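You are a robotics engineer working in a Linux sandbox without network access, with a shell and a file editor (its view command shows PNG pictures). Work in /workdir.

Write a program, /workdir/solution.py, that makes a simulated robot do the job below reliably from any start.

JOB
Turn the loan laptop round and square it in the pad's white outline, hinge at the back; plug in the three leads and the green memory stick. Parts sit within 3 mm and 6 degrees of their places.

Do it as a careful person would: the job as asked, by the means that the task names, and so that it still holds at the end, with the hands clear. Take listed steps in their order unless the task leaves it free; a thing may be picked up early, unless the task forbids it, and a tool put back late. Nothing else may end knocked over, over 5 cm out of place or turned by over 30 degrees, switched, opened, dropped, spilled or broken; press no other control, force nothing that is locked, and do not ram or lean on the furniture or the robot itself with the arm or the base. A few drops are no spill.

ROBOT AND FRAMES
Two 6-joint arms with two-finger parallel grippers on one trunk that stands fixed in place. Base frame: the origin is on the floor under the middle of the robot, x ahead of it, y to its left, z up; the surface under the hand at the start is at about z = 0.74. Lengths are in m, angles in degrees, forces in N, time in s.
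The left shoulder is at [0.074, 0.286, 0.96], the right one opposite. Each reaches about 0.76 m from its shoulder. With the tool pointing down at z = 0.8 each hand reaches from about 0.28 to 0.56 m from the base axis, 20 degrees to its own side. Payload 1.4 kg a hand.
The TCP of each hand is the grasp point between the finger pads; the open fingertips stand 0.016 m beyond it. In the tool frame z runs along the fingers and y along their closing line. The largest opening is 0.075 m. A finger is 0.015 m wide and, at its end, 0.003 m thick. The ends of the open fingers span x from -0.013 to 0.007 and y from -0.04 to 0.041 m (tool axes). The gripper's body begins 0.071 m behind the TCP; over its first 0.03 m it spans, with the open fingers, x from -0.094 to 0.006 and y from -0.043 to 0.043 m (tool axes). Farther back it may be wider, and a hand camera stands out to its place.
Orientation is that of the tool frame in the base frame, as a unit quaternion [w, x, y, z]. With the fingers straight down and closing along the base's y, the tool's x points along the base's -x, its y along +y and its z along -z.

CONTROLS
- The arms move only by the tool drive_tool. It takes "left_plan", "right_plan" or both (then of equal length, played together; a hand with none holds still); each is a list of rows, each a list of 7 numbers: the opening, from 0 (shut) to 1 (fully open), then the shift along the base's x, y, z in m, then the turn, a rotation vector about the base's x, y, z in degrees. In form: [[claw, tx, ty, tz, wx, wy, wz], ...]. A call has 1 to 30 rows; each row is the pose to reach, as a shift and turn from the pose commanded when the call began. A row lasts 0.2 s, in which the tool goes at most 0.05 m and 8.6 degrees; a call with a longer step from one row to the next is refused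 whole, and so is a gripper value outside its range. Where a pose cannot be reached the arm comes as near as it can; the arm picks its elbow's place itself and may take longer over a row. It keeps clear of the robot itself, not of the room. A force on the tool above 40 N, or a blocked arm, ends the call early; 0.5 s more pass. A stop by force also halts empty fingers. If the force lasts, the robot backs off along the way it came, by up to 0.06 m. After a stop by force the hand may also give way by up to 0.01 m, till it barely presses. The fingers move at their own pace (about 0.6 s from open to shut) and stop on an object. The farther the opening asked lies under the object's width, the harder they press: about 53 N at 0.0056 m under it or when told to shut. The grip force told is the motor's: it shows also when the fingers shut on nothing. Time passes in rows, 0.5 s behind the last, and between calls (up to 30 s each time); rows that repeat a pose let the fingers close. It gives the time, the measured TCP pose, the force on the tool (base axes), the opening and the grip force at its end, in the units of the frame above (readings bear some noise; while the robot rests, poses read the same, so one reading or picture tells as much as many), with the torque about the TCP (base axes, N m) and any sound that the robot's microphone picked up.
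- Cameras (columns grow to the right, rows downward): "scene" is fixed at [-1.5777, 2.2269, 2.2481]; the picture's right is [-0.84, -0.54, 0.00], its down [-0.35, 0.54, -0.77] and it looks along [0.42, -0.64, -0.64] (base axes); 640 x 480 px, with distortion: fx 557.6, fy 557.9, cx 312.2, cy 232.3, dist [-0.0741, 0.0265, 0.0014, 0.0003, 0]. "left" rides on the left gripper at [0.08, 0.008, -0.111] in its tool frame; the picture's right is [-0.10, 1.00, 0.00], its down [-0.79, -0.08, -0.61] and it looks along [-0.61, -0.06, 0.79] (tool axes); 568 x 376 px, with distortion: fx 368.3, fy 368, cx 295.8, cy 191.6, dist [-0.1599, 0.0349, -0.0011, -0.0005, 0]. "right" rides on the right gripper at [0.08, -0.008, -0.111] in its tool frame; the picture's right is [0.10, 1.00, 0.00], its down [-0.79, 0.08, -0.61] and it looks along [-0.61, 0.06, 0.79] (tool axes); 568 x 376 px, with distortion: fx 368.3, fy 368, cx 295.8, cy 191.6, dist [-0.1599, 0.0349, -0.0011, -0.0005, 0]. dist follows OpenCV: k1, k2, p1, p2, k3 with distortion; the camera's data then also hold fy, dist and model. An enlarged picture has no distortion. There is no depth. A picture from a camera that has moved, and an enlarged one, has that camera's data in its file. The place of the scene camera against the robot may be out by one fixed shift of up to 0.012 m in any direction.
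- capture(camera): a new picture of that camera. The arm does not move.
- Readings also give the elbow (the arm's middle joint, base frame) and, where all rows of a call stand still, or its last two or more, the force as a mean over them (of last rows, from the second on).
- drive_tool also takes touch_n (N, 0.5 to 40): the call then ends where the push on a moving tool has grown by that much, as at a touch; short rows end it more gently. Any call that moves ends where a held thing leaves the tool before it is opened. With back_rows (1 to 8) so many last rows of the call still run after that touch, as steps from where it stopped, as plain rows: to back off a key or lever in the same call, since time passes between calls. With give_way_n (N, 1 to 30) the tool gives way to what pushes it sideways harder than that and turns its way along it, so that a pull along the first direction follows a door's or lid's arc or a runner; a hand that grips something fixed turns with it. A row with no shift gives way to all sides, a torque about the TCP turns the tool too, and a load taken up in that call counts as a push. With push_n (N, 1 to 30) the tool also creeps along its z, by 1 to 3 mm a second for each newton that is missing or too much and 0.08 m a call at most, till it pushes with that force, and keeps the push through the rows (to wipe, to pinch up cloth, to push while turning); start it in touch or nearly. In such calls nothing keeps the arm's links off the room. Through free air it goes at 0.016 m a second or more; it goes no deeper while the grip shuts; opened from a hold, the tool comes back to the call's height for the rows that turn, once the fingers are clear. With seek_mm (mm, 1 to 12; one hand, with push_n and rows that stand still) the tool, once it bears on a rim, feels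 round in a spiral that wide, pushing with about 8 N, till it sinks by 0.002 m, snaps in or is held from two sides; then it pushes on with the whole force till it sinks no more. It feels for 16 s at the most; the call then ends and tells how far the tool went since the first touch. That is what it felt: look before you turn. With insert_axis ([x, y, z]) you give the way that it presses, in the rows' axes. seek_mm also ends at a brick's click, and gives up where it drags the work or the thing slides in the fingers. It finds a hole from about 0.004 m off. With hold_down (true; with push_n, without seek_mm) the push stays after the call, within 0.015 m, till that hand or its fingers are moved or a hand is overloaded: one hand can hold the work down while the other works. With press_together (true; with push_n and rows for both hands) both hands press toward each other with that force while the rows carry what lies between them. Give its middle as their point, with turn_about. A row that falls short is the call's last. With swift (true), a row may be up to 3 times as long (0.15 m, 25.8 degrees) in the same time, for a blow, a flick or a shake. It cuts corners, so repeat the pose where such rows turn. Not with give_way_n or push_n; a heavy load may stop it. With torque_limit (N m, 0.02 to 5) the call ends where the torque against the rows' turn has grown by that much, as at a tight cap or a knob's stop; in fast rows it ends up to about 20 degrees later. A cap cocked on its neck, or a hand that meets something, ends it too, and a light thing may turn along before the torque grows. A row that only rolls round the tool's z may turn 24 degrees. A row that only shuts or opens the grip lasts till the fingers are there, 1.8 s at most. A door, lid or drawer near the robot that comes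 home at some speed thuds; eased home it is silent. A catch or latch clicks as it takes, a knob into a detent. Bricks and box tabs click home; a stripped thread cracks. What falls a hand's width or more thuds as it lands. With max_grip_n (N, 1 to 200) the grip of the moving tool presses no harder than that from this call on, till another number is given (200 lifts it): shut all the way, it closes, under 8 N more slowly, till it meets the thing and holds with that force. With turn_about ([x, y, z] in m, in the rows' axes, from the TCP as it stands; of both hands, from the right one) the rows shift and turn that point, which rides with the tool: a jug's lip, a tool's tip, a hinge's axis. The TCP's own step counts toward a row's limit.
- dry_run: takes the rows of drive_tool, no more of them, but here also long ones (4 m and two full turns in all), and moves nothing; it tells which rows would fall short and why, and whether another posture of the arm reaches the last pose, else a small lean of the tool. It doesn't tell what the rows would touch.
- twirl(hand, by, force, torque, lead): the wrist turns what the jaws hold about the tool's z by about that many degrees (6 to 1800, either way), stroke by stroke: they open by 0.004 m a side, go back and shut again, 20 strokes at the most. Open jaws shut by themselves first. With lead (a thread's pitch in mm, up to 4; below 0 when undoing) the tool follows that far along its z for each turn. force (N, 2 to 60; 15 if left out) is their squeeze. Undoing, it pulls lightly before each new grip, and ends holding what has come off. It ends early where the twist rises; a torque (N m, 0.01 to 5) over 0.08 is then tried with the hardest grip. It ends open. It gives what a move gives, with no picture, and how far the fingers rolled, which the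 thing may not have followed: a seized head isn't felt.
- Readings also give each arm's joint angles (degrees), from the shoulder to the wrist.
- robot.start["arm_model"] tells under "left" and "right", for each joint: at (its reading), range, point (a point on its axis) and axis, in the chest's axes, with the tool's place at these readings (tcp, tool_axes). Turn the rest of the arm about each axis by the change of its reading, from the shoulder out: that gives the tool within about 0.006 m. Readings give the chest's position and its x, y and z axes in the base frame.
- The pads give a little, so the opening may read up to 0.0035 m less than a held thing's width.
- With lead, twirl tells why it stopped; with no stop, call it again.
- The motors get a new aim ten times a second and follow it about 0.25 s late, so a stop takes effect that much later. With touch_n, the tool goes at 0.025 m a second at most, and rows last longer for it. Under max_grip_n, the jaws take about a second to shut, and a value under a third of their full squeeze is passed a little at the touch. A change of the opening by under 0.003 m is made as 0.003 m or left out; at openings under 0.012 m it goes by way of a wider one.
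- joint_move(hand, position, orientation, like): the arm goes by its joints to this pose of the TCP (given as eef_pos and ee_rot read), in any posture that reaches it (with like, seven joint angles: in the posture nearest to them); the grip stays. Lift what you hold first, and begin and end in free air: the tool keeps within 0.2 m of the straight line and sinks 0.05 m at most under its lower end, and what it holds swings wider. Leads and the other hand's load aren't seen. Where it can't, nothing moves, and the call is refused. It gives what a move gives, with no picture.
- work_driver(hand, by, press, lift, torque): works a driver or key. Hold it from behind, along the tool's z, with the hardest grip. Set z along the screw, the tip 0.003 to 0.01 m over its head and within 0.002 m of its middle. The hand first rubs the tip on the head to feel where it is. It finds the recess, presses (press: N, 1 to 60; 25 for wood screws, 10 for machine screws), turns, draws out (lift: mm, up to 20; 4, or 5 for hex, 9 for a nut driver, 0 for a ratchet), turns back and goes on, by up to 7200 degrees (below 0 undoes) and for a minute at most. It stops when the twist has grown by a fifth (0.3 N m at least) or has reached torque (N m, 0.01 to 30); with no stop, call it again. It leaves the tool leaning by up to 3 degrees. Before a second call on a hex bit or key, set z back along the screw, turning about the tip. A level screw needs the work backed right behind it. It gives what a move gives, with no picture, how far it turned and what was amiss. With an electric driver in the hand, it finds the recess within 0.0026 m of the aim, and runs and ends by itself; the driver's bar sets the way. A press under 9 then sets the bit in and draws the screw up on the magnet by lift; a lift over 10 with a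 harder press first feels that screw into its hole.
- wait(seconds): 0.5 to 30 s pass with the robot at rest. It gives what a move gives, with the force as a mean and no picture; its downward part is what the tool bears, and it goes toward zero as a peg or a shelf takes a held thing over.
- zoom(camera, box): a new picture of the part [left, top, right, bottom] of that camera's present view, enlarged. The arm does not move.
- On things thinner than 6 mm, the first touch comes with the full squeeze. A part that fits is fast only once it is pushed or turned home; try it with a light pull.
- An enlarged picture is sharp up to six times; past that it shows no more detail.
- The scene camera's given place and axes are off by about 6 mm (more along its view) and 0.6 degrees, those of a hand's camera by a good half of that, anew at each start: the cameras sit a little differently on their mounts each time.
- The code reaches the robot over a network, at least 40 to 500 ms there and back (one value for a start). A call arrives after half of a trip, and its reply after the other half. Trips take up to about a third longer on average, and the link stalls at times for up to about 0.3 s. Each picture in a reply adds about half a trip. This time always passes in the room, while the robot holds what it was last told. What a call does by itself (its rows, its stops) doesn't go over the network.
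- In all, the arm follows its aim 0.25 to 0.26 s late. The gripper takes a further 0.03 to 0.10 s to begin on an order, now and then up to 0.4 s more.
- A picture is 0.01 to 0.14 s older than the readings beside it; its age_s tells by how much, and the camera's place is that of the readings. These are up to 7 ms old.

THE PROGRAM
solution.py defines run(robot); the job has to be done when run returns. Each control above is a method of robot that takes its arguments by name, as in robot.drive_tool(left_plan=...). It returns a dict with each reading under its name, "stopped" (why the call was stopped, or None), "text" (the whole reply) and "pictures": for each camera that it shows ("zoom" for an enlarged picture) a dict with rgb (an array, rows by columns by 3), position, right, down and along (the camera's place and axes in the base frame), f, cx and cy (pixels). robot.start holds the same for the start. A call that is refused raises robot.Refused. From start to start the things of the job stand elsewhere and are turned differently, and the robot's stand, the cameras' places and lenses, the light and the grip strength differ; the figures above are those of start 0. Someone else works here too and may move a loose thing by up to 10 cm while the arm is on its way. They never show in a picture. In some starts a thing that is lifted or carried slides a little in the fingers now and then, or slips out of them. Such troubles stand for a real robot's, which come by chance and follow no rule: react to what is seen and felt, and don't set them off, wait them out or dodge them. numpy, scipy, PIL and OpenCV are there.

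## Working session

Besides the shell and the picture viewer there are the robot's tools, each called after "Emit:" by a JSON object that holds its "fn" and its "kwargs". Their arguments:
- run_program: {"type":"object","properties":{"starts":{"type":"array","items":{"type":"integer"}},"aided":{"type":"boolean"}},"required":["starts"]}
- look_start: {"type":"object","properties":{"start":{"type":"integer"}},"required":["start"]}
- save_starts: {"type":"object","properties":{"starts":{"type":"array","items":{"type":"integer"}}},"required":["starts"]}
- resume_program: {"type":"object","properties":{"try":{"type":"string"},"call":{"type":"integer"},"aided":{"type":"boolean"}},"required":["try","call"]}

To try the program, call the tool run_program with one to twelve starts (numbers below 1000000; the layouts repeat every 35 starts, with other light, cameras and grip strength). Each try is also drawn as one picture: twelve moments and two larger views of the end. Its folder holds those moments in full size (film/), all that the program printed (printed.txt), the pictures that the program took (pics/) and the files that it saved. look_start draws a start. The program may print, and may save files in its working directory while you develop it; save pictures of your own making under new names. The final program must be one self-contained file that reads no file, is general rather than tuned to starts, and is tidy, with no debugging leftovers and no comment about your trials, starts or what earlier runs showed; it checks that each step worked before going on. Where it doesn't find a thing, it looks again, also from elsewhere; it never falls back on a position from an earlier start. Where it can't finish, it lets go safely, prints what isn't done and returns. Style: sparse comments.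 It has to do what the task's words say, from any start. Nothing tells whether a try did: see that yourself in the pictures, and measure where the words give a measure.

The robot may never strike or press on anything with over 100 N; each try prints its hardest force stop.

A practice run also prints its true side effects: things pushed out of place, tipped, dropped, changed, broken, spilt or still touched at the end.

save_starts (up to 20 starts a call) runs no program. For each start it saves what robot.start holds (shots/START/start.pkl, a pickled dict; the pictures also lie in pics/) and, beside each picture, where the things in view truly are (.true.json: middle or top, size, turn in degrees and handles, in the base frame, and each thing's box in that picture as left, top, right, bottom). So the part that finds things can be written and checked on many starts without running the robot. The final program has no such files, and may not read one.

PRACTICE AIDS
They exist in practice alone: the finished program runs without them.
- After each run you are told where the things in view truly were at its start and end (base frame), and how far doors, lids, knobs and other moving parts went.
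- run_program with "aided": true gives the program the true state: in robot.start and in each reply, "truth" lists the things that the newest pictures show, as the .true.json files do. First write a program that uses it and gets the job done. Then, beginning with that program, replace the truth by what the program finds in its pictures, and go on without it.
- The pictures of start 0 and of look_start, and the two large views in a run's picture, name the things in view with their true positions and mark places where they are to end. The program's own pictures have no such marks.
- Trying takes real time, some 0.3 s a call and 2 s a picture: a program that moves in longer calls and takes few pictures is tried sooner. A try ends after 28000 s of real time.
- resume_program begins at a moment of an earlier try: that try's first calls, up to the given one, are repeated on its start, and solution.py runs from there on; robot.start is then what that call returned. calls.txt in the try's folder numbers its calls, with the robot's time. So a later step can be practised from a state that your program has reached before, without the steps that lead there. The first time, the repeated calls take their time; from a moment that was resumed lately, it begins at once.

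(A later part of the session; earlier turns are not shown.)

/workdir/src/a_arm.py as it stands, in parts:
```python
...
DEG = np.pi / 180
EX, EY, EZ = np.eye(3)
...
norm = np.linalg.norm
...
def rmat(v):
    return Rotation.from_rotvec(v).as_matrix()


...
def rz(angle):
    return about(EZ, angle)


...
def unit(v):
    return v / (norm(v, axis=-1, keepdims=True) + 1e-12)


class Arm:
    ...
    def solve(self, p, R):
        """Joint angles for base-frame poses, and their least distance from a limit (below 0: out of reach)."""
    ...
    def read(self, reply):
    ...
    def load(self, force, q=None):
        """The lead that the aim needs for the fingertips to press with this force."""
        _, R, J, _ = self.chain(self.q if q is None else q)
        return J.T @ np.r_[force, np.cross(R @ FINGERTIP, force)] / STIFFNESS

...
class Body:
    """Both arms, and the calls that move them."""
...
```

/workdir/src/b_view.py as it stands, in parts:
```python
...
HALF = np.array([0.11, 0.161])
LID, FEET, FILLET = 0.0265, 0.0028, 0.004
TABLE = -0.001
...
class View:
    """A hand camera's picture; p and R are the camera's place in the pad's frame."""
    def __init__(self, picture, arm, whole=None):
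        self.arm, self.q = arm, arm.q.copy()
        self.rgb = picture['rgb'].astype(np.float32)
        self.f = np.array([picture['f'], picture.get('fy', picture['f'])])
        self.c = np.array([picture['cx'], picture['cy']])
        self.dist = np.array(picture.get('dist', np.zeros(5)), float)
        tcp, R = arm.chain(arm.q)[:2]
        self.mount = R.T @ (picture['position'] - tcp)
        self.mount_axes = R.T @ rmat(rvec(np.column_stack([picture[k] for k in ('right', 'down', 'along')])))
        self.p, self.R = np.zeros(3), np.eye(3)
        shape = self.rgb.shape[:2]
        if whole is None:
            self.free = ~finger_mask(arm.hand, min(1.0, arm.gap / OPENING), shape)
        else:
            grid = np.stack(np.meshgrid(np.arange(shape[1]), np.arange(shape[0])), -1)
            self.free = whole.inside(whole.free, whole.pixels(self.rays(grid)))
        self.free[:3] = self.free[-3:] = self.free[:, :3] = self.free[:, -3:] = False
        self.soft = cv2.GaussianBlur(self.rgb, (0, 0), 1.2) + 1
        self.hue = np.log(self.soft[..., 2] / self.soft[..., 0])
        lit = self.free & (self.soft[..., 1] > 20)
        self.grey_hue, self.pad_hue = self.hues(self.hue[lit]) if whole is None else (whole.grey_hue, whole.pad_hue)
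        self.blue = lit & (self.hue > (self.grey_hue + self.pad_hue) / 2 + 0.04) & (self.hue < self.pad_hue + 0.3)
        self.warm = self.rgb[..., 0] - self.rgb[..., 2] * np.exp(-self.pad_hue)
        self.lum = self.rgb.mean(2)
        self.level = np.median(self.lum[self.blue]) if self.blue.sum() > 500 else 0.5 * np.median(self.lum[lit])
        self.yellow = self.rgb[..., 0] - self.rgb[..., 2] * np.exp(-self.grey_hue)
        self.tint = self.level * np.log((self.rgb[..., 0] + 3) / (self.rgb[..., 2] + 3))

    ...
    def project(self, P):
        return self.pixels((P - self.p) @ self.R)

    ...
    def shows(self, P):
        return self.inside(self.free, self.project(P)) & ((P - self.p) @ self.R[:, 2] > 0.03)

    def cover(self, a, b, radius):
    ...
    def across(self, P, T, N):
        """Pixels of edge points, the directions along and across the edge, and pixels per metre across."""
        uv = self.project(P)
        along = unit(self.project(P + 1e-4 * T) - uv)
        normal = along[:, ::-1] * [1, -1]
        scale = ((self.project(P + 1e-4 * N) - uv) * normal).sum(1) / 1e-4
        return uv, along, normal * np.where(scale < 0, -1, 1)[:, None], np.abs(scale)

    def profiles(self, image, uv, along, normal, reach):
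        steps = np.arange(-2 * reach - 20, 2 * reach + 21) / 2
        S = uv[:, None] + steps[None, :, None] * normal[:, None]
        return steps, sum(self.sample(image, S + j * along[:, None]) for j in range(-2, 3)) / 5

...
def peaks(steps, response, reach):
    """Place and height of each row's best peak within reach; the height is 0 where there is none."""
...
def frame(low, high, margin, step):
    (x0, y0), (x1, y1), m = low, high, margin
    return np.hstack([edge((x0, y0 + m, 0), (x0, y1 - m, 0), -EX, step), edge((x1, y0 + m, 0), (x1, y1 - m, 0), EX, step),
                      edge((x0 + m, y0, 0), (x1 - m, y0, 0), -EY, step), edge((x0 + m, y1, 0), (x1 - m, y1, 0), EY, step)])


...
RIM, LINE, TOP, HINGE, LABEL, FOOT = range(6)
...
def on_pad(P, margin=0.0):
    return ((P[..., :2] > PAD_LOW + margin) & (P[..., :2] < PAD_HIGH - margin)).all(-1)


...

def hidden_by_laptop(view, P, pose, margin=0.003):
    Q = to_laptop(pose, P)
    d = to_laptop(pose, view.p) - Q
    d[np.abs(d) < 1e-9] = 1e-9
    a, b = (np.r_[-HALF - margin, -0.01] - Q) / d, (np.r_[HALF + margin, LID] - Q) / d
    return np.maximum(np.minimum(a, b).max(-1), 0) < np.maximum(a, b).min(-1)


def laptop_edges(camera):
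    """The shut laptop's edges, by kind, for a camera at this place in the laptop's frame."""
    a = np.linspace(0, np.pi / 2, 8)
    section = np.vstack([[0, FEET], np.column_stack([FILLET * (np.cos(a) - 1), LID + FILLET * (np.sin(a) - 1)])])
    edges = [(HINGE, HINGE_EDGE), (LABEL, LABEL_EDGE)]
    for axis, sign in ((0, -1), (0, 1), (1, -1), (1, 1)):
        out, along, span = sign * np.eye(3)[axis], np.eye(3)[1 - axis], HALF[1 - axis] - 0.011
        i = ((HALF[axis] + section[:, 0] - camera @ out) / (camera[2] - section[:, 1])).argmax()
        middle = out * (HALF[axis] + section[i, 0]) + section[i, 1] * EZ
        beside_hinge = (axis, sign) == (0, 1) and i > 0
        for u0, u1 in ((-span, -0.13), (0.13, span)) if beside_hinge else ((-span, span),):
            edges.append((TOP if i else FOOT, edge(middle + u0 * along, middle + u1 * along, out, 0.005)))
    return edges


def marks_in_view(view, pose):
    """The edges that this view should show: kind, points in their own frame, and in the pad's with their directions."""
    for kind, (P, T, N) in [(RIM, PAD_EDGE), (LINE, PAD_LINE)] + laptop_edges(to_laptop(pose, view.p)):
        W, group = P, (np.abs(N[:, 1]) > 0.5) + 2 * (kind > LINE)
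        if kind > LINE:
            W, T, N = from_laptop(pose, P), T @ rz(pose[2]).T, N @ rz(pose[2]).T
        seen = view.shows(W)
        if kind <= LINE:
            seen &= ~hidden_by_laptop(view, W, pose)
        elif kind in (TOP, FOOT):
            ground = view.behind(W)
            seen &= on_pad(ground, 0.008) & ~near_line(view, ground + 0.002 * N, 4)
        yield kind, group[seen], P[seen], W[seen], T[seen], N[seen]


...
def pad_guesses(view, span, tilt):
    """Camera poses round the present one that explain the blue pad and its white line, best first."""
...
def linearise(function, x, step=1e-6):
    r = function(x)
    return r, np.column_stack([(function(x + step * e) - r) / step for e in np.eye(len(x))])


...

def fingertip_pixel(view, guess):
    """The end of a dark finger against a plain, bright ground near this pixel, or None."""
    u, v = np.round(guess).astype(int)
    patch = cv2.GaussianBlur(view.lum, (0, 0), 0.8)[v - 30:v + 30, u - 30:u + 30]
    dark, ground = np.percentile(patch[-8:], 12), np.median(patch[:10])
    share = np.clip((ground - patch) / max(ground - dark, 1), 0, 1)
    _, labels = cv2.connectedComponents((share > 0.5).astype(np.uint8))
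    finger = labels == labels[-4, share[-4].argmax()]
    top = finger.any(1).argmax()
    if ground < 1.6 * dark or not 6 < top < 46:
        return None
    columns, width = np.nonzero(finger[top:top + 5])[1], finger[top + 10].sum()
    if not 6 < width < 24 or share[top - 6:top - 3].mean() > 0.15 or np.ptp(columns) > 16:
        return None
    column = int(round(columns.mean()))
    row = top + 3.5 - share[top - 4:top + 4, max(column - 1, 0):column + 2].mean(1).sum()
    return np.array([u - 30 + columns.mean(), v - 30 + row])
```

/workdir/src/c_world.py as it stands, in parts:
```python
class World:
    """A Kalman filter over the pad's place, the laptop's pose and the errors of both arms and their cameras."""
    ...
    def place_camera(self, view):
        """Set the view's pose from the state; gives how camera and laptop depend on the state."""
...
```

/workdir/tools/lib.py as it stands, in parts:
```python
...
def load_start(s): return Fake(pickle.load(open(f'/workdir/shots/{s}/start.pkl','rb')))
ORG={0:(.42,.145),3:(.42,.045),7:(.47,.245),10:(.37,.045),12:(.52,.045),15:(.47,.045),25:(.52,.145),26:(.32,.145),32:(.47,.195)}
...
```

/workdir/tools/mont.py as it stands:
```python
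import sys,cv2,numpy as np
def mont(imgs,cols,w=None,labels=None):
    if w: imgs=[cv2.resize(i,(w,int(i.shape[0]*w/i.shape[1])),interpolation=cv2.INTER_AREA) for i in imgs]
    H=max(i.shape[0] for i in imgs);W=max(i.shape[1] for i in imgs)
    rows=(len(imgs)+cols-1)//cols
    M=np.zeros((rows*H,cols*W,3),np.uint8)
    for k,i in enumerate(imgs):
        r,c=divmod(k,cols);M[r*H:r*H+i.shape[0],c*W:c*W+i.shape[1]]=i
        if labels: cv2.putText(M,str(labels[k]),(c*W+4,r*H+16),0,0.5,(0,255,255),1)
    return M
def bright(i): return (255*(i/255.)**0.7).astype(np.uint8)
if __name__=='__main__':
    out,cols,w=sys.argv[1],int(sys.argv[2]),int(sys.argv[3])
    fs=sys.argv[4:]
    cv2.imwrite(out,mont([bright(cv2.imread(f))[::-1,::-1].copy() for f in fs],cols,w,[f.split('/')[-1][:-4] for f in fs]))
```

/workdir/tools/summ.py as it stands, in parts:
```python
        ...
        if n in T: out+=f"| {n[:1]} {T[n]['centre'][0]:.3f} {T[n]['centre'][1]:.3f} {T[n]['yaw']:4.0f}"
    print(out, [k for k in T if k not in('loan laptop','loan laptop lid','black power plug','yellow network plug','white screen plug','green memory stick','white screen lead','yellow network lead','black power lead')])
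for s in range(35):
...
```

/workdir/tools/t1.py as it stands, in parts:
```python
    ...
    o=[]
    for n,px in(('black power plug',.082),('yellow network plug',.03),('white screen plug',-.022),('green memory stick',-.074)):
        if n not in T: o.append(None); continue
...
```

```bash
cd /workdir && python3 - <<'E'
s=open('src/b_view.py').read()
s=s[:s.index("\n\ndef fingertip_pixel")]
a=s.index("def hidden_by_laptop"); b=s.index("def laptop_edges")
s=s[:a]+'''def hidden_by_box(camera, P, middle, R, half):
    Q = (P - middle) @ R
    d = (camera - middle) @ R - Q
    d[np.abs(d) < 1e-9] = 1e-9
    a, b = (-half - Q) / d, (half - Q) / d
    return np.maximum(np.minimum(a, b).max(-1), 0) < np.maximum(a, b).min(-1)


'''+s[b:]
s=s.replace("""        seen = view.shows(W)
        if kind <= LINE:
            seen &= ~hidden_by_laptop(view, W, pose)
""","""        seen = view.shows(W) & (unit(view.p - W)[:, 2] > 0.27)
        if kind <= LINE:
            seen &= ~hidden_by_box(view.p, W, np.r_[pose[:2], 0], rz(pose[2]), np.r_[HALF + 0.003, LID])
""")
s=s.replace("""        return self.inside(self.free, self.project(P)) & ((P - self.p) @ self.R[:, 2] > 0.03)
""","""        return self.inside(self.free, self.project(P)) & ((P - self.p) @ self.R[:, 2] > 0.03) & ~self.blocked(P)

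    def blocked(self, P):
        return np.any([np.zeros(P.shape[:-1])] + [hidden_by_box(self.p, P, *box) for box in self.boxes], 0)
""")
s=s.replace("        self.p, self.R = np.zeros(3), np.eye(3)\n","        self.p, self.R, self.boxes = np.zeros(3), np.eye(3), []\n")
open('src/b_view.py','w').write(s)
E
cat > src/b_wparts.py <<'E'


class Part:
    """A plug or the stick. Its frame: origin in the middle of its body, y toward its metal nose, z up."""

    def __init__(self, name, body, nose, fillet, port_x, port_size):
        self.name, self.corded = name, 'lead' in name
        self.half, self.nose, self.fillet = np.array(body) / 2000, nose / 1000, fillet / 1000
        self.port, self.port_size = np.array([port_x / 1000, -HALF[1], 0.0106]), np.array(port_size) / 1000
        self.pose, self.grasp, self.home = None, None, False

    def key(self, view):
        """An image in which this part is brighter than what lies round it."""
        red, green, blue = view.rgb.transpose(2, 0, 1)
        return {'black': -blue, 'white': blue, 'yellow': view.yellow, 'green': 2 * (green - red)}[self.name.split()[0]]

    def box(self, pose):
        """A box round the body, the nose and the boot: its middle, axes and half sizes."""
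        back = 0.02 * self.corded
        return pose[0] + pose[1][:, 1] * (self.nose - back) / 2, pose[1], self.half + [0.001, (self.nose + back) / 2, 0.001]

    def silhouette(self, camera, step=0.001):
        """Points, tangents and outward normals of the rounded body's outline, for a camera here in its frame."""
        corners = np.array(list(itertools.product((-1, 1), repeat=3))) * (self.half - self.fillet)
        ahead = unit(-camera)
        side = unit(np.cross(ahead, [0.3, 0.5, -0.2]))
        flat = (corners - camera) @ np.array([side, np.cross(ahead, side)]).T / ((corners - camera) @ ahead)[:, None]
        hull = corners[cv2.convexHull(flat.astype(np.float32) * 1000, returnPoints=False).ravel()]
        following = np.roll(hull, -1, 0)
        normals = unit(np.cross(hull - camera, following - camera))
        normals *= np.sign(normals @ camera)[:, None]
        P, N = [], []
        for a, b, before, normal in zip(hull, following, np.roll(normals, 1, 0), normals):
            bend, run = int(norm(normal - before) * self.fillet / step + 0.7), int(norm(b - a) / step) + 1
            P += [a] * bend + list(np.linspace(a, b, run))
            N += list(unit(np.linspace(before, normal, bend + 2)[1:-1])) + [normal] * run
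        N = np.array(N)
        P = np.array(P) + self.fillet * N
        rays = unit(P - camera)
        boot = np.outer(-self.half[1] - np.linspace(0.001, 0.016, 6), EY) - camera
        keep = ~(self.corded & (norm(np.cross(rays[:, None], boot), axis=-1).min(1) < 0.0052))
        return P[keep], unit(np.cross(N, rays))[keep], N[keep]

    def fit(self, view, pose, sigma, reaches=(0.003, 0.002, 0.001, 0.0006), pinched=None):
        """The pose near this one (sigma: shifts and turns in its own axes) whose outline best fits the picture.

        Also gives the share of the outline that was found. The fingers hide its sides round y = pinched.
        """
        image, x, (p0, R0) = self.key(view), np.zeros(6), pose
        least = {'black': 0.1, 'white': 0.045}.get(self.name.split()[0], 0.15) * view.level
        moved = lambda y: (p0 + R0 @ y[:3], R0 @ rmat(y[3:]))
        for reach in reaches:
            p, R = moved(x)
            P, T, N = self.silhouette((view.p - p) @ R)
            seen = view.shows(p + P @ R.T) if pinched is None else (np.abs(N[:, 0]) < 0.5) | (P[:, 1] < pinched - 0.006)
            if seen.sum() < 12:
                return pose, 0.0
            P, T, N, per_metre = P[seen], T[seen], N[seen], view.f[0] / norm(p - view.p)
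            uv, along, normal, _ = view.across(p + P @ R.T, T @ R.T, N @ R.T)
            pixels = max(3, int(round(reach * per_metre)))
            steps, profile = view.profiles(image, uv, along, normal, pixels)
            blur = max(2.2, 0.0004 * per_metre)
            offset, strength = peaks(steps, -2.5 * blur * gaussian_filter1d(profile, blur, order=1, mode='nearest'), pixels)
            hit, scale = uv + offset[:, None] * normal, reach / 2.5

            def misses(y):
                p, R = moved(y)
                return ((view.project(p + P @ R.T) - hit) * normal).sum(1) / per_metre

            for _ in range(3):
                r, J = linearise(misses, x)
                w = 0.3 * np.minimum(strength / (2 * least), 1) ** 2 / (1 + (r / scale) ** 2) ** 2 / scale ** 2
                x = x - np.linalg.solve(J.T @ (J * w[:, None]) + np.diag(sigma ** -2.0), J.T @ (w * r) + x / sigma ** 2)
        return moved(x), np.mean((strength > least) & (np.abs(r) < max(0.0004, 1 / per_metre)))

    def lying(self, x, y, yaw):
        return np.array([x, y, self.half[2] + (0 if on_pad(np.array([x, y])) else TABLE)]), rz(yaw)

    def sightings(self, view, middle, span):
        """Poses within span of middle at which a patch of this part's colour and size lies, best first."""
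        cell = 0.001
        n = 2 * int((span + 0.04) / cell) + 1
        steps = (np.arange(n) - n // 2) * cell
        P = np.stack(np.broadcast_arrays(middle[0] + steps[None], middle[1] + steps[:, None], self.half[2]), -1)
        flat = cv2.remap(self.key(view), view.project(P).astype(np.float32), None, cv2.INTER_LINEAR)
        seen = view.shows(P).astype(np.float32)
        width, length = (2 * self.half[:2] / cell).astype(int)
        side, end, found = width // 2 + 7, length // 2 + 9, []
        for angle in range(-75, 76, 10):
            M = cv2.getRotationMatrix2D((n // 2, n // 2), angle, 1)
            mean, free = (cv2.blur(cv2.warpAffine(image, M, (n, n)), (5, 5)) for image in (flat, seen))
            at = lambda image, places: np.array([np.roll(image, (-v, -u), (0, 1)) for u, v in places])
            inner = list(itertools.product((4 - width // 2, width // 2 - 4), (5 - length // 2, 0, length // 2 - 5)))
            outer = list(itertools.product((-side, side), (-length // 3, 0, length // 3))) + [(-7, end), (7, end)]
            inside, outside = at(mean, inner), np.where(at(free, outer) > 0.9, at(mean, outer), -255)
            score = (inside.min(0) + inside.mean(0)) / 2 - np.sort(outside, 0)[-2]
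            score[(at(free, inner).min(0) < 0.9) | (at(free, outer).sum(0) < 5.9)] = 0
            for _ in range(2):
                _, top, _, spot = cv2.minMaxLoc(score)
                cv2.circle(score, spot, 25, 0, -1)
                found.append((top, *(middle[:2] + (cv2.invertAffineTransform(M) @ [*spot, 1] - n // 2) * cell), angle * DEG))
        best = []
        for top, *place in sorted(found, reverse=True):
            if top > 0.04 * view.level and all(norm(np.subtract(place, other)[:2]) > 0.015 for other in best):
                best.append(place)
        return [self.lying(*place) for place in best[:4]]

    def find(self, view, middle, span):
        """Where the part lies in this picture, or None."""
        sigma = np.array([0.005, 0.005, 0.001, 0.5 * DEG, 0.5 * DEG, 10 * DEG])
        for guess in self.sightings(view, middle, span):
            pose, share = self.fit(view, guess, sigma)
            if share > 0.55:
                return pose
        return None


def make_parts():
    return [Part('black power lead', (13, 30, 13), 10, 2.5, 82, (6.4, 6.4)),
            Part('yellow network lead', (15, 30, 12), 13, 1.5, 30, (12.9, 9.0)),
            Part('white screen lead', (14, 30, 10), 6.5, 1.5, -22, (9.5, 3.6)),
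            Part('green memory stick', (18, 41, 10), 12, 1.8, -74, (13.2, 5.6))]
E
cat >> tools/lib.py <<'E'
NAMES=('black power plug','yellow network plug','white screen plug','green memory stick')
def draw_part(im,v,part,pose,z=1,col=(0,0,255),o=(0,0)):
    p,R=pose; P=part.silhouette((v.p-p)@R)[0]; P=np.vstack([P,[0,part.half[1]+part.nose,0]])
    for u in v.project(p+P@R.T): cv2.circle(im,tuple(np.round(((u-o+0.5)*z-0.5)*16).astype(int)),14,col,-1,cv2.LINE_AA,4)
def crop_part(v,part,pose,size=280,half=0.032,label='',extra=None):
    c=v.project(pose[0]); h=half*v.f[0]/norm(pose[0]-v.p); z=size/2/h; o=c-h
    im=cv2.warpAffine(bright(v.rgb[:,:,::-1]),np.array([[z,0,(0.5-o[0])*z-0.5],[0,z,(0.5-o[1])*z-0.5]]),(size,size),flags=cv2.INTER_CUBIC)
    if extra is not None: draw_part(im,v,part,extra,z,(255,200,0),o)
    draw_part(im,v,part,pose,z,(0,0,255),o); im=im[::-1,::-1].copy(); cv2.putText(im,label,(3,14),0,0.45,(0,255,255),1); return im
def true_part(t,part,s):
    c=np.array(t['centre'])-[*ORG[s%35],.741]; R=rz(t['yaw']*DEG); return c-R[:,1]*(part.nose-0.01*part.corded)/2,R
E
cat > tools/t_find.py <<'E'
from lib import *
ims=[]; parts=make_parts()
for s in range(35):
    rb=load_start(s); b=Body(rb); w=World(b); w.x[:2]=ORG[s]
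    for A in (b.right,b.left):
        v=View(rb.start['pictures'][A.hand],A); w.place_camera(v)
        g=pad_guesses(v,0.03,2.5*DEG)
        if g: v.p,v.R=v.p+g[0][:3],rmat(g[0][3:])@v.R
        T={t['name']:t for t in json.load(open(f'shots/{s}/pics/000_{A.hand}.true.json'))['things']}; o=[]
        for n,part in zip(NAMES,parts):
            t0=time.time(); c=part.sightings(v,np.array([0,-0.33]),0.2); fits=[part.fit(v,x,np.array([0.005,0.005,0.002,1*DEG,1*DEG,10*DEG])) for x in c]
            tp=true_part(T[n],part,s) if n in T else None; vis=tp is not None and v.shows(tp[0]+np.array([[0,.02,0],[0,-.02,0],[.01,0,0],[-.01,0,0]])).all()
            o.append(n[0]+('V' if vis else '-')+':'+','.join('%s%.2f'%('*' if tp is not None and norm(f[0][0]-tp[0])<0.03 else '',f[1]) for f in fits))
            for f in fits[:1]:
                if f[1]>0.3: ims.append(crop_part(v,part,f[0],170,label='%d%s %.2f'%(s,A.hand[0],f[1])))
        print(s,A.hand[0],len(g),' '.join(o),round(time.time()-t0,2))
cv2.imwrite('view/a.png',mont(ims[:100],10))
E
./py tools/t_find.py
```

```text
0 r 1 bV:*0.83,0.03,0.17,0.05 yV:*0.95,0.00,0.01,*0.13 wV:*0.56,0.34,0.30,0.28 g-:0.00,0.42,0.08,0.12 0.35
0 l 2 b-:0.12,0.19,0.23,0.16 y-:0.09,0.04,0.12,0.34 wV:0.45,*0.41,0.18,0.20 gV:*1.00,0.16,*0.44,*0.09 0.36
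1 r 1 bV:*0.94,0.08,0.65,0.80 yV:*0.95,0.06,0.03,0.00 wV:*0.62,0.26,0.38,0.20 g-:*0.00,0.26,0.23,0.36 0.35
1 l 1 b-:0.18,0.36,0.67,0.71 yV:*0.80,0.54,0.65,0.15 wV:*0.42,0.62,0.81,0.39 gV:*0.73,*0.05,0.33,*0.07 0.35
2 r 1 bV:*0.89,0.02,0.05,0.65 yV:*0.95,0.02,0.00 wV:0.52,*0.79,0.40,0.33 gV:*0.72,*0.08,*0.09,*0.11 0.36
2 l 1 b-:0.45,0.66,0.59,0.04 yV:*0.53,0.05,0.01,0.07 wV:*0.37,0.37,0.16,0.04 gV:*0.63,*0.09,*0.23,*0.28 0.36
3 r 1 b-:0.06,*0.38,0.05,0.27 yV:*0.91,0.00,0.03,*0.13 wV:*0.42,0.39,0.34,0.08 g-:0.00,0.00,0.00,0.00 0.35
3 l 1 b-:0.59,0.03,0.12,0.34 yV:*0.67,0.06,0.06,*0.27 wV:*0.46,0.39,0.55,0.38 g-:0.01,0.00,0.00,0.10 0.35
4 r 1 b-:0.66,*0.63,0.38,0.08 yV:*0.57,0.04,0.00,0.00 wV:*0.48,0.03,0.04,0.39 g-:0.00,0.00,0.00,0.15 0.35
4 l 1 b-:0.03,0.55,0.07,0.07 yV:*0.62,0.03,0.05,0.04 wV:0.49,*0.50,0.38,0.16 g-:*0.33,0.41,0.08,0.06 0.35
5 r 0 bV:0.32,0.82,0.04,0.08 yV:0.52,0.03,0.00,0.00 w-:*0.34,0.12,0.15,0.30 g-:0.00,0.02,0.25,0.02 0.32
5 l 1 bV:0.05,0.08,0.01,0.37 yV:*0.68,0.31,*0.06,*0.29 w-:0.11,0.11,0.06,0.04 g-:0.02,0.01,0.00,0.00 0.34
6 r 2 bV:*0.91,0.26,0.20,0.07 yV:*0.98,0.03,0.01,0.04 wV:*0.63,0.40,0.01,0.16 g-:*0.09,0.19,0.00,0.00 0.34
6 l 1 bV:*0.47,0.52,0.13,0.15 yV:*0.64,0.05,0.05,0.09 wV:*0.51,0.17,0.14,0.38 g-:*0.00,0.13,0.13,*0.03 0.35
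7 r 0 b-:0.47,0.01,0.02,0.07 y-:0.02,0.02,*0.02,0.16 w-:0.17,0.08,*0.10,0.09 gV:*0.15,0.09,0.06,0.00 0.35
7 l 1 b-:0.05,0.19,0.06,0.07 yV:*0.65,0.09,0.00,0.05 wV:*0.38,0.06,0.16,0.12 g-:0.01,0.00,0.00,0.00 0.36
8 r 0 b-:0.20,0.01,0.02,0.21 y-:0.09,0.05,0.03,0.01 w-:0.10,0.02,0.02,0.08 g-:0.09,0.07,0.12,0.00 0.34
8 l 1 b-:*0.17,0.56,0.42,0.13 yV:*0.59,0.68,0.33,0.10 wV:*0.38,0.43,0.41,0.09 gV:*0.82,*0.44,*0.10,*0.11 0.35
9 r 2 bV:0.07,*0.99,0.03,0.29 yV:*1.00,0.00,0.06 wV:*0.65,0.38,0.09,0.09 g-:0.05,0.00,0.00,0.00 0.36
9 l 1 b-:0.04,0.14,0.03,0.12 yV:*0.66,0.04,0.03,0.04 wV:0.33,*0.42,0.26,0.10 g-:0.27,0.07,0.00,0.00 0.36
10 r 2 bV:0.03,0.07,0.12,0.53 yV:*0.84,*0.13,*0.05,0.12 wV:*0.54,0.40,0.36,0.32 g-:0.17,0.00,0.00,0.00 0.36
10 l 1 bV:0.06,0.53,0.13,*0.52 yV:*0.62,0.06,0.06,*0.36 w-:0.16,*0.56,0.40,0.29 g-:0.25,0.26,0.00,0.36 0.34
11 r 1 b-:0.31,0.63,0.17,0.34 y-:0.05,0.04,0.16,0.21 w-:*0.49,0.41,0.07,0.07 gV:*0.57,*0.11,*0.31,*0.08 0.33
11 l 2 b-:0.76,0.08,0.15,0.20 yV:*0.53,0.06,0.13,0.07 wV:*0.35,0.12,0.15,0.05 g-:0.00,0.00,0.03,0.04 0.35
12 r 1 bV:0.14,0.27,0.35,0.41 yV:*0.98,0.00,0.05,0.03 wV:*0.65,0.20,0.37,0.13 gV:*0.76,*0.15,*0.11,*0.32 0.35
12 l 1 b-:0.08,0.00,0.08,0.63 y-:0.32,0.08,0.00,0.00 wV:*0.37,0.38,0.45,0.05 gV:*0.92,0.33,*0.08,*0.34 0.35
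13 r 2 b-:0.37,0.37,0.00,0.09 y-:0.10,0.00,0.00,0.00 w-:0.19,0.06,0.05,0.08 g-:*0.18,*0.02,0.04,0.14 0.34
13 l 1 b-:0.39,0.32,0.30,0.14 y-:0.27,0.32,0.29,0.14 wV:*0.37,0.09,0.12,0.09 gV:*0.81,*0.37,*0.11,*0.09 0.35
14 r 1 b-:0.37,0.16,0.09,0.02 yV:*0.94,0.02,0.01,0.01 wV:0.36,*0.46,0.06,0.08 g-:0.05,0.00,0.00,0.00 0.35
14 l 1 bV:0.07,0.00,0.05,0.04 y-:0.00,0.04,0.00,0.00 w-:0.31,0.34,0.00,*0.14 g-:0.32,0.00,0.02,0.00 0.37
15 r 1 bV:0.00,*0.98,0.07,0.17 yV:*0.99,0.07,0.04,0.00 wV:*0.64,0.43,0.45,0.12 gV:*0.80,*0.11,*0.07,*0.35 0.36
15 l 1 b-:*0.67,0.09,0.05,0.05 yV:*0.65,0.06,0.05,0.20 w-:0.48,0.42,0.06,0.39 g-:*0.03,0.00,0.07,0.08 0.35
16 r 1 b-:0.38,0.09,0.11,0.44 y-:*0.75,0.05,0.02,0.03 wV:*0.62,0.29,0.09,0.13 g-:0.00,0.00,0.00,0.06 0.35
16 l 1 b-:0.05,0.03,0.47,0.43 yV:*0.65,0.03,0.05,0.05 wV:0.29,*0.34,0.54,0.21 g-:0.01,0.00,0.04,0.25 0.35
17 r 1 bV:0.07,0.20,0.08,*0.95 yV:*0.94,0.05,0.04,0.03 wV:*0.61,0.52,0.53,0.42 gV:*0.62,*0.08,*0.21,*0.16 0.36
17 l 1 b-:0.00,0.34,0.44,0.09 yV:*0.64,0.04,0.07,0.04 wV:*0.54,0.15,0.24,0.03 gV:*0.81,*0.18,*0.03,*0.30 0.36
18 r 1 bV:0.02,*0.97,0.39,0.14 yV:*1.00,0.00,0.00,0.01 wV:*0.57,0.49,0.31,0.09 g-:0.00,0.00,0.00,0.00 0.34
18 l 1 bV:0.09,0.12,0.08,0.45 yV:*0.65,0.03,0.03,0.03 wV:*0.39,0.21,0.06,0.07 g-:0.00,0.00,0.02,0.00 0.33
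19 r 2 b-:0.73,0.40,0.06,0.11 yV:*0.78,*0.29,*0.09,*0.00 wV:*0.53,0.49,0.21,0.08 g-:0.07,0.00,0.00,0.00 0.35
19 l 1 b-:0.64,0.07,0.38,0.26 yV:*0.68,0.05,0.06,*0.15 wV:*0.38,0.18,0.07,0.13 g-:*0.03,*0.13,0.07,0.00 0.34
20 r 1 bV:*0.57,0.62,0.02,0.10 yV:*0.56,0.01,0.02,0.12 wV:*0.54,0.38,0.22,0.07 g-:0.14,0.26,0.10,0.00 0.38
20 l 3 b-:0.31,0.07,0.48,0.44 yV:*0.73,0.06,0.09,0.05 wV:*0.43,0.42,0.16,0.34 gV:*0.87,*0.10,*0.14,*0.18 0.37
21 r 0 b-:0.01,0.00,0.15,0.01 y-:0.02,0.03,0.00,0.04 w-:0.48,0.06,0.04,0.07 g-:0.00,0.00,0.07,0.00 0.36
21 l 2 bV:0.44,*0.88,0.03,0.33 y-:*0.65,0.00,0.08,0.07 w-:0.04,0.08,0.16,0.18 g-:0.26,0.30,0.30,0.02 0.36
22 r 1 b-:0.58,*0.61,0.02,0.42 yV:*0.54,0.05,0.02,0.03 wV:*0.46,0.04,0.13,0.09 g-:0.24,0.00,0.00,0.00 0.36
22 l 1 bV:0.04,0.02,0.05,0.11 yV:*0.70,0.02,0.04,0.09 wV:0.15,*0.39,0.38,0.04 g-:0.12,0.10,0.00,0.00 0.32
23 r 1 bV:*0.56,0.13,0.06,0.52 yV:*0.99,0.01,0.00,0.11 wV:*0.67,0.52,0.09,0.09 g-:0.20,0.08,0.15,0.05 0.35
23 l 1 b-:0.08,0.38,0.11,0.08 yV:*0.62,0.07,0.06,0.01 wV:*0.36,0.15,0.07,0.09 gV:*0.68,*0.09,*0.22,*0.08 0.34
24 r 0 bV:*0.40,0.06,0.14,0.05 y-:0.03,0.00,0.03,0.04 w-:0.28,0.39,0.41,0.22 g-:0.05,0.00,0.00,0.08 0.34
24 l 1 b-:0.10,0.06,*0.18,0.23 y-:*0.12,0.09,0.00,0.00 w-:0.22,0.40,0.05,0.12 g-:0.02,0.06 0.33
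25 r 1 bV:0.06,0.06,*0.85,0.06 yV:*0.95,0.05,0.02,*0.17 wV:*0.73,0.53,0.21,0.39 gV:*0.82,*0.07,*0.06,*0.29 0.37
25 l 1 b-:0.34,0.25,0.51,0.49 y-:0.13,0.01,0.04,0.01 w-:0.16,0.40,0.39,0.17 gV:*0.70,*0.08,*0.10,*0.38 0.36
26 r 1 bV:*0.95,0.64,0.37,0.37 yV:*0.90,0.00,0.01,0.04 wV:*0.49,0.36,0.07,0.32 g-:0.01,0.00,0.00,0.00 0.36
26 l 2 bV:0.11,0.06,0.00,*0.45 y-:0.00,0.05,0.04,0.00 w-:0.51,0.40,0.07,0.24 g-:0.00,0.00 0.33
27 r 1 bV:0.17,*0.95,0.05,0.78 yV:*0.95,*0.15,0.37,0.10 wV:*0.63,0.51,0.43,0.46 gV:*0.71,*0.10,*0.09,0.20 0.37
27 l 1 b-:0.11,0.07,0.50,0.09 yV:*0.59,0.09,0.08,0.03 wV:*0.37,0.51,0.37,0.24 gV:*0.75,*0.12,*0.24,*0.20 0.36
28 r 0 bV:0.78,0.34,0.01,0.03 yV:0.33,0.03,0.02,0.02 w-:0.30,0.63,0.43,0.40 g-:0.19,0.27,0.18,0.08 0.36
28 l 2 bV:0.05,0.06,0.00,0.06 yV:*0.66,0.04,0.05,0.00 wV:*0.38,0.36,0.18,0.57 g-:0.07,0.38,0.05,0.07 0.36
29 r 1 bV:*0.55,0.92,0.06,0.07 yV:*0.53,0.00,0.03,0.01 wV:*0.58,0.41,0.51,0.07 gV:*0.59,*0.07,*0.08,*0.12 0.36
29 l 1 b-:0.47,0.32,0.09,0.39 y-:0.04,0.05,0.05,0.07 wV:0.28,0.47,*0.32,0.17 gV:*0.76,*0.23,*0.21,*0.18 0.36
30 r 1 bV:*0.59,0.03,0.06,0.28 yV:*0.95,0.06,0.00,0.00 wV:*0.60,0.06,0.03,0.04 g-:*0.04,*0.12,0.36,0.17 0.36
30 l 1 bV:0.09,0.02,0.06,0.00 yV:*0.63,0.00,0.03,0.03 wV:0.45,*0.44,0.17,0.34 g-:*0.12,0.00,0.35,0.35 0.35
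31 r 1 bV:0.31,*0.87,0.37,0.12 yV:*0.97,0.03,0.00,0.04 wV:*0.65,0.25,0.49,0.10 g-:0.23,0.00,0.00,0.00 0.36
31 l 1 bV:0.05,0.35,0.03,*0.48 yV:*0.67,0.07,0.03,0.05 wV:0.40,0.53,*0.52,0.36 g-:0.33,0.36,0.00,0.08 0.33
32 r 1 bV:*0.76,1.00,0.05,0.06 yV:*0.83,0.00,0.02,0.03 wV:*0.88,0.45,0.39,0.05 gV:*0.64,*0.10,*0.20,*0.30 0.35
32 l 1 b-:0.09,0.15,0.33,0.08 y-:0.06,0.05,0.06,0.25 wV:*0.54,0.38,0.06,0.37 gV:*0.83,*0.08,*0.31,*0.28 0.35
33 r 0 b-:0.11,0.05,0.05,0.03 y-:0.07,0.07,0.03,0.15 w-:0.06,0.11,0.14,0.09 g-:0.00,0.07,0.00,0.00 0.38
33 l 1 bV:0.02,0.06,0.00,0.04 y-:0.00,0.37,0.00,0.00 w-:0.43,0.24,0.09,0.00 g-:0.07,0.00,0.02,0.08 0.39
34 r 2 bV:*0.94,0.69,0.32,0.25 yV:*0.98,0.07,*0.11,*0.15 w-:0.44,0.16,0.49,*0.27 g-:0.20,0.00,0.00,0.00 0.38
34 l 1 b-:0.07,0.46,0.26,0.02 yV:*0.73,0.04,0.06,0.06 wV:*0.66,0.29,0.29,0.37 g-:*0.00,*0.02,0.00,0.29 0.37
```

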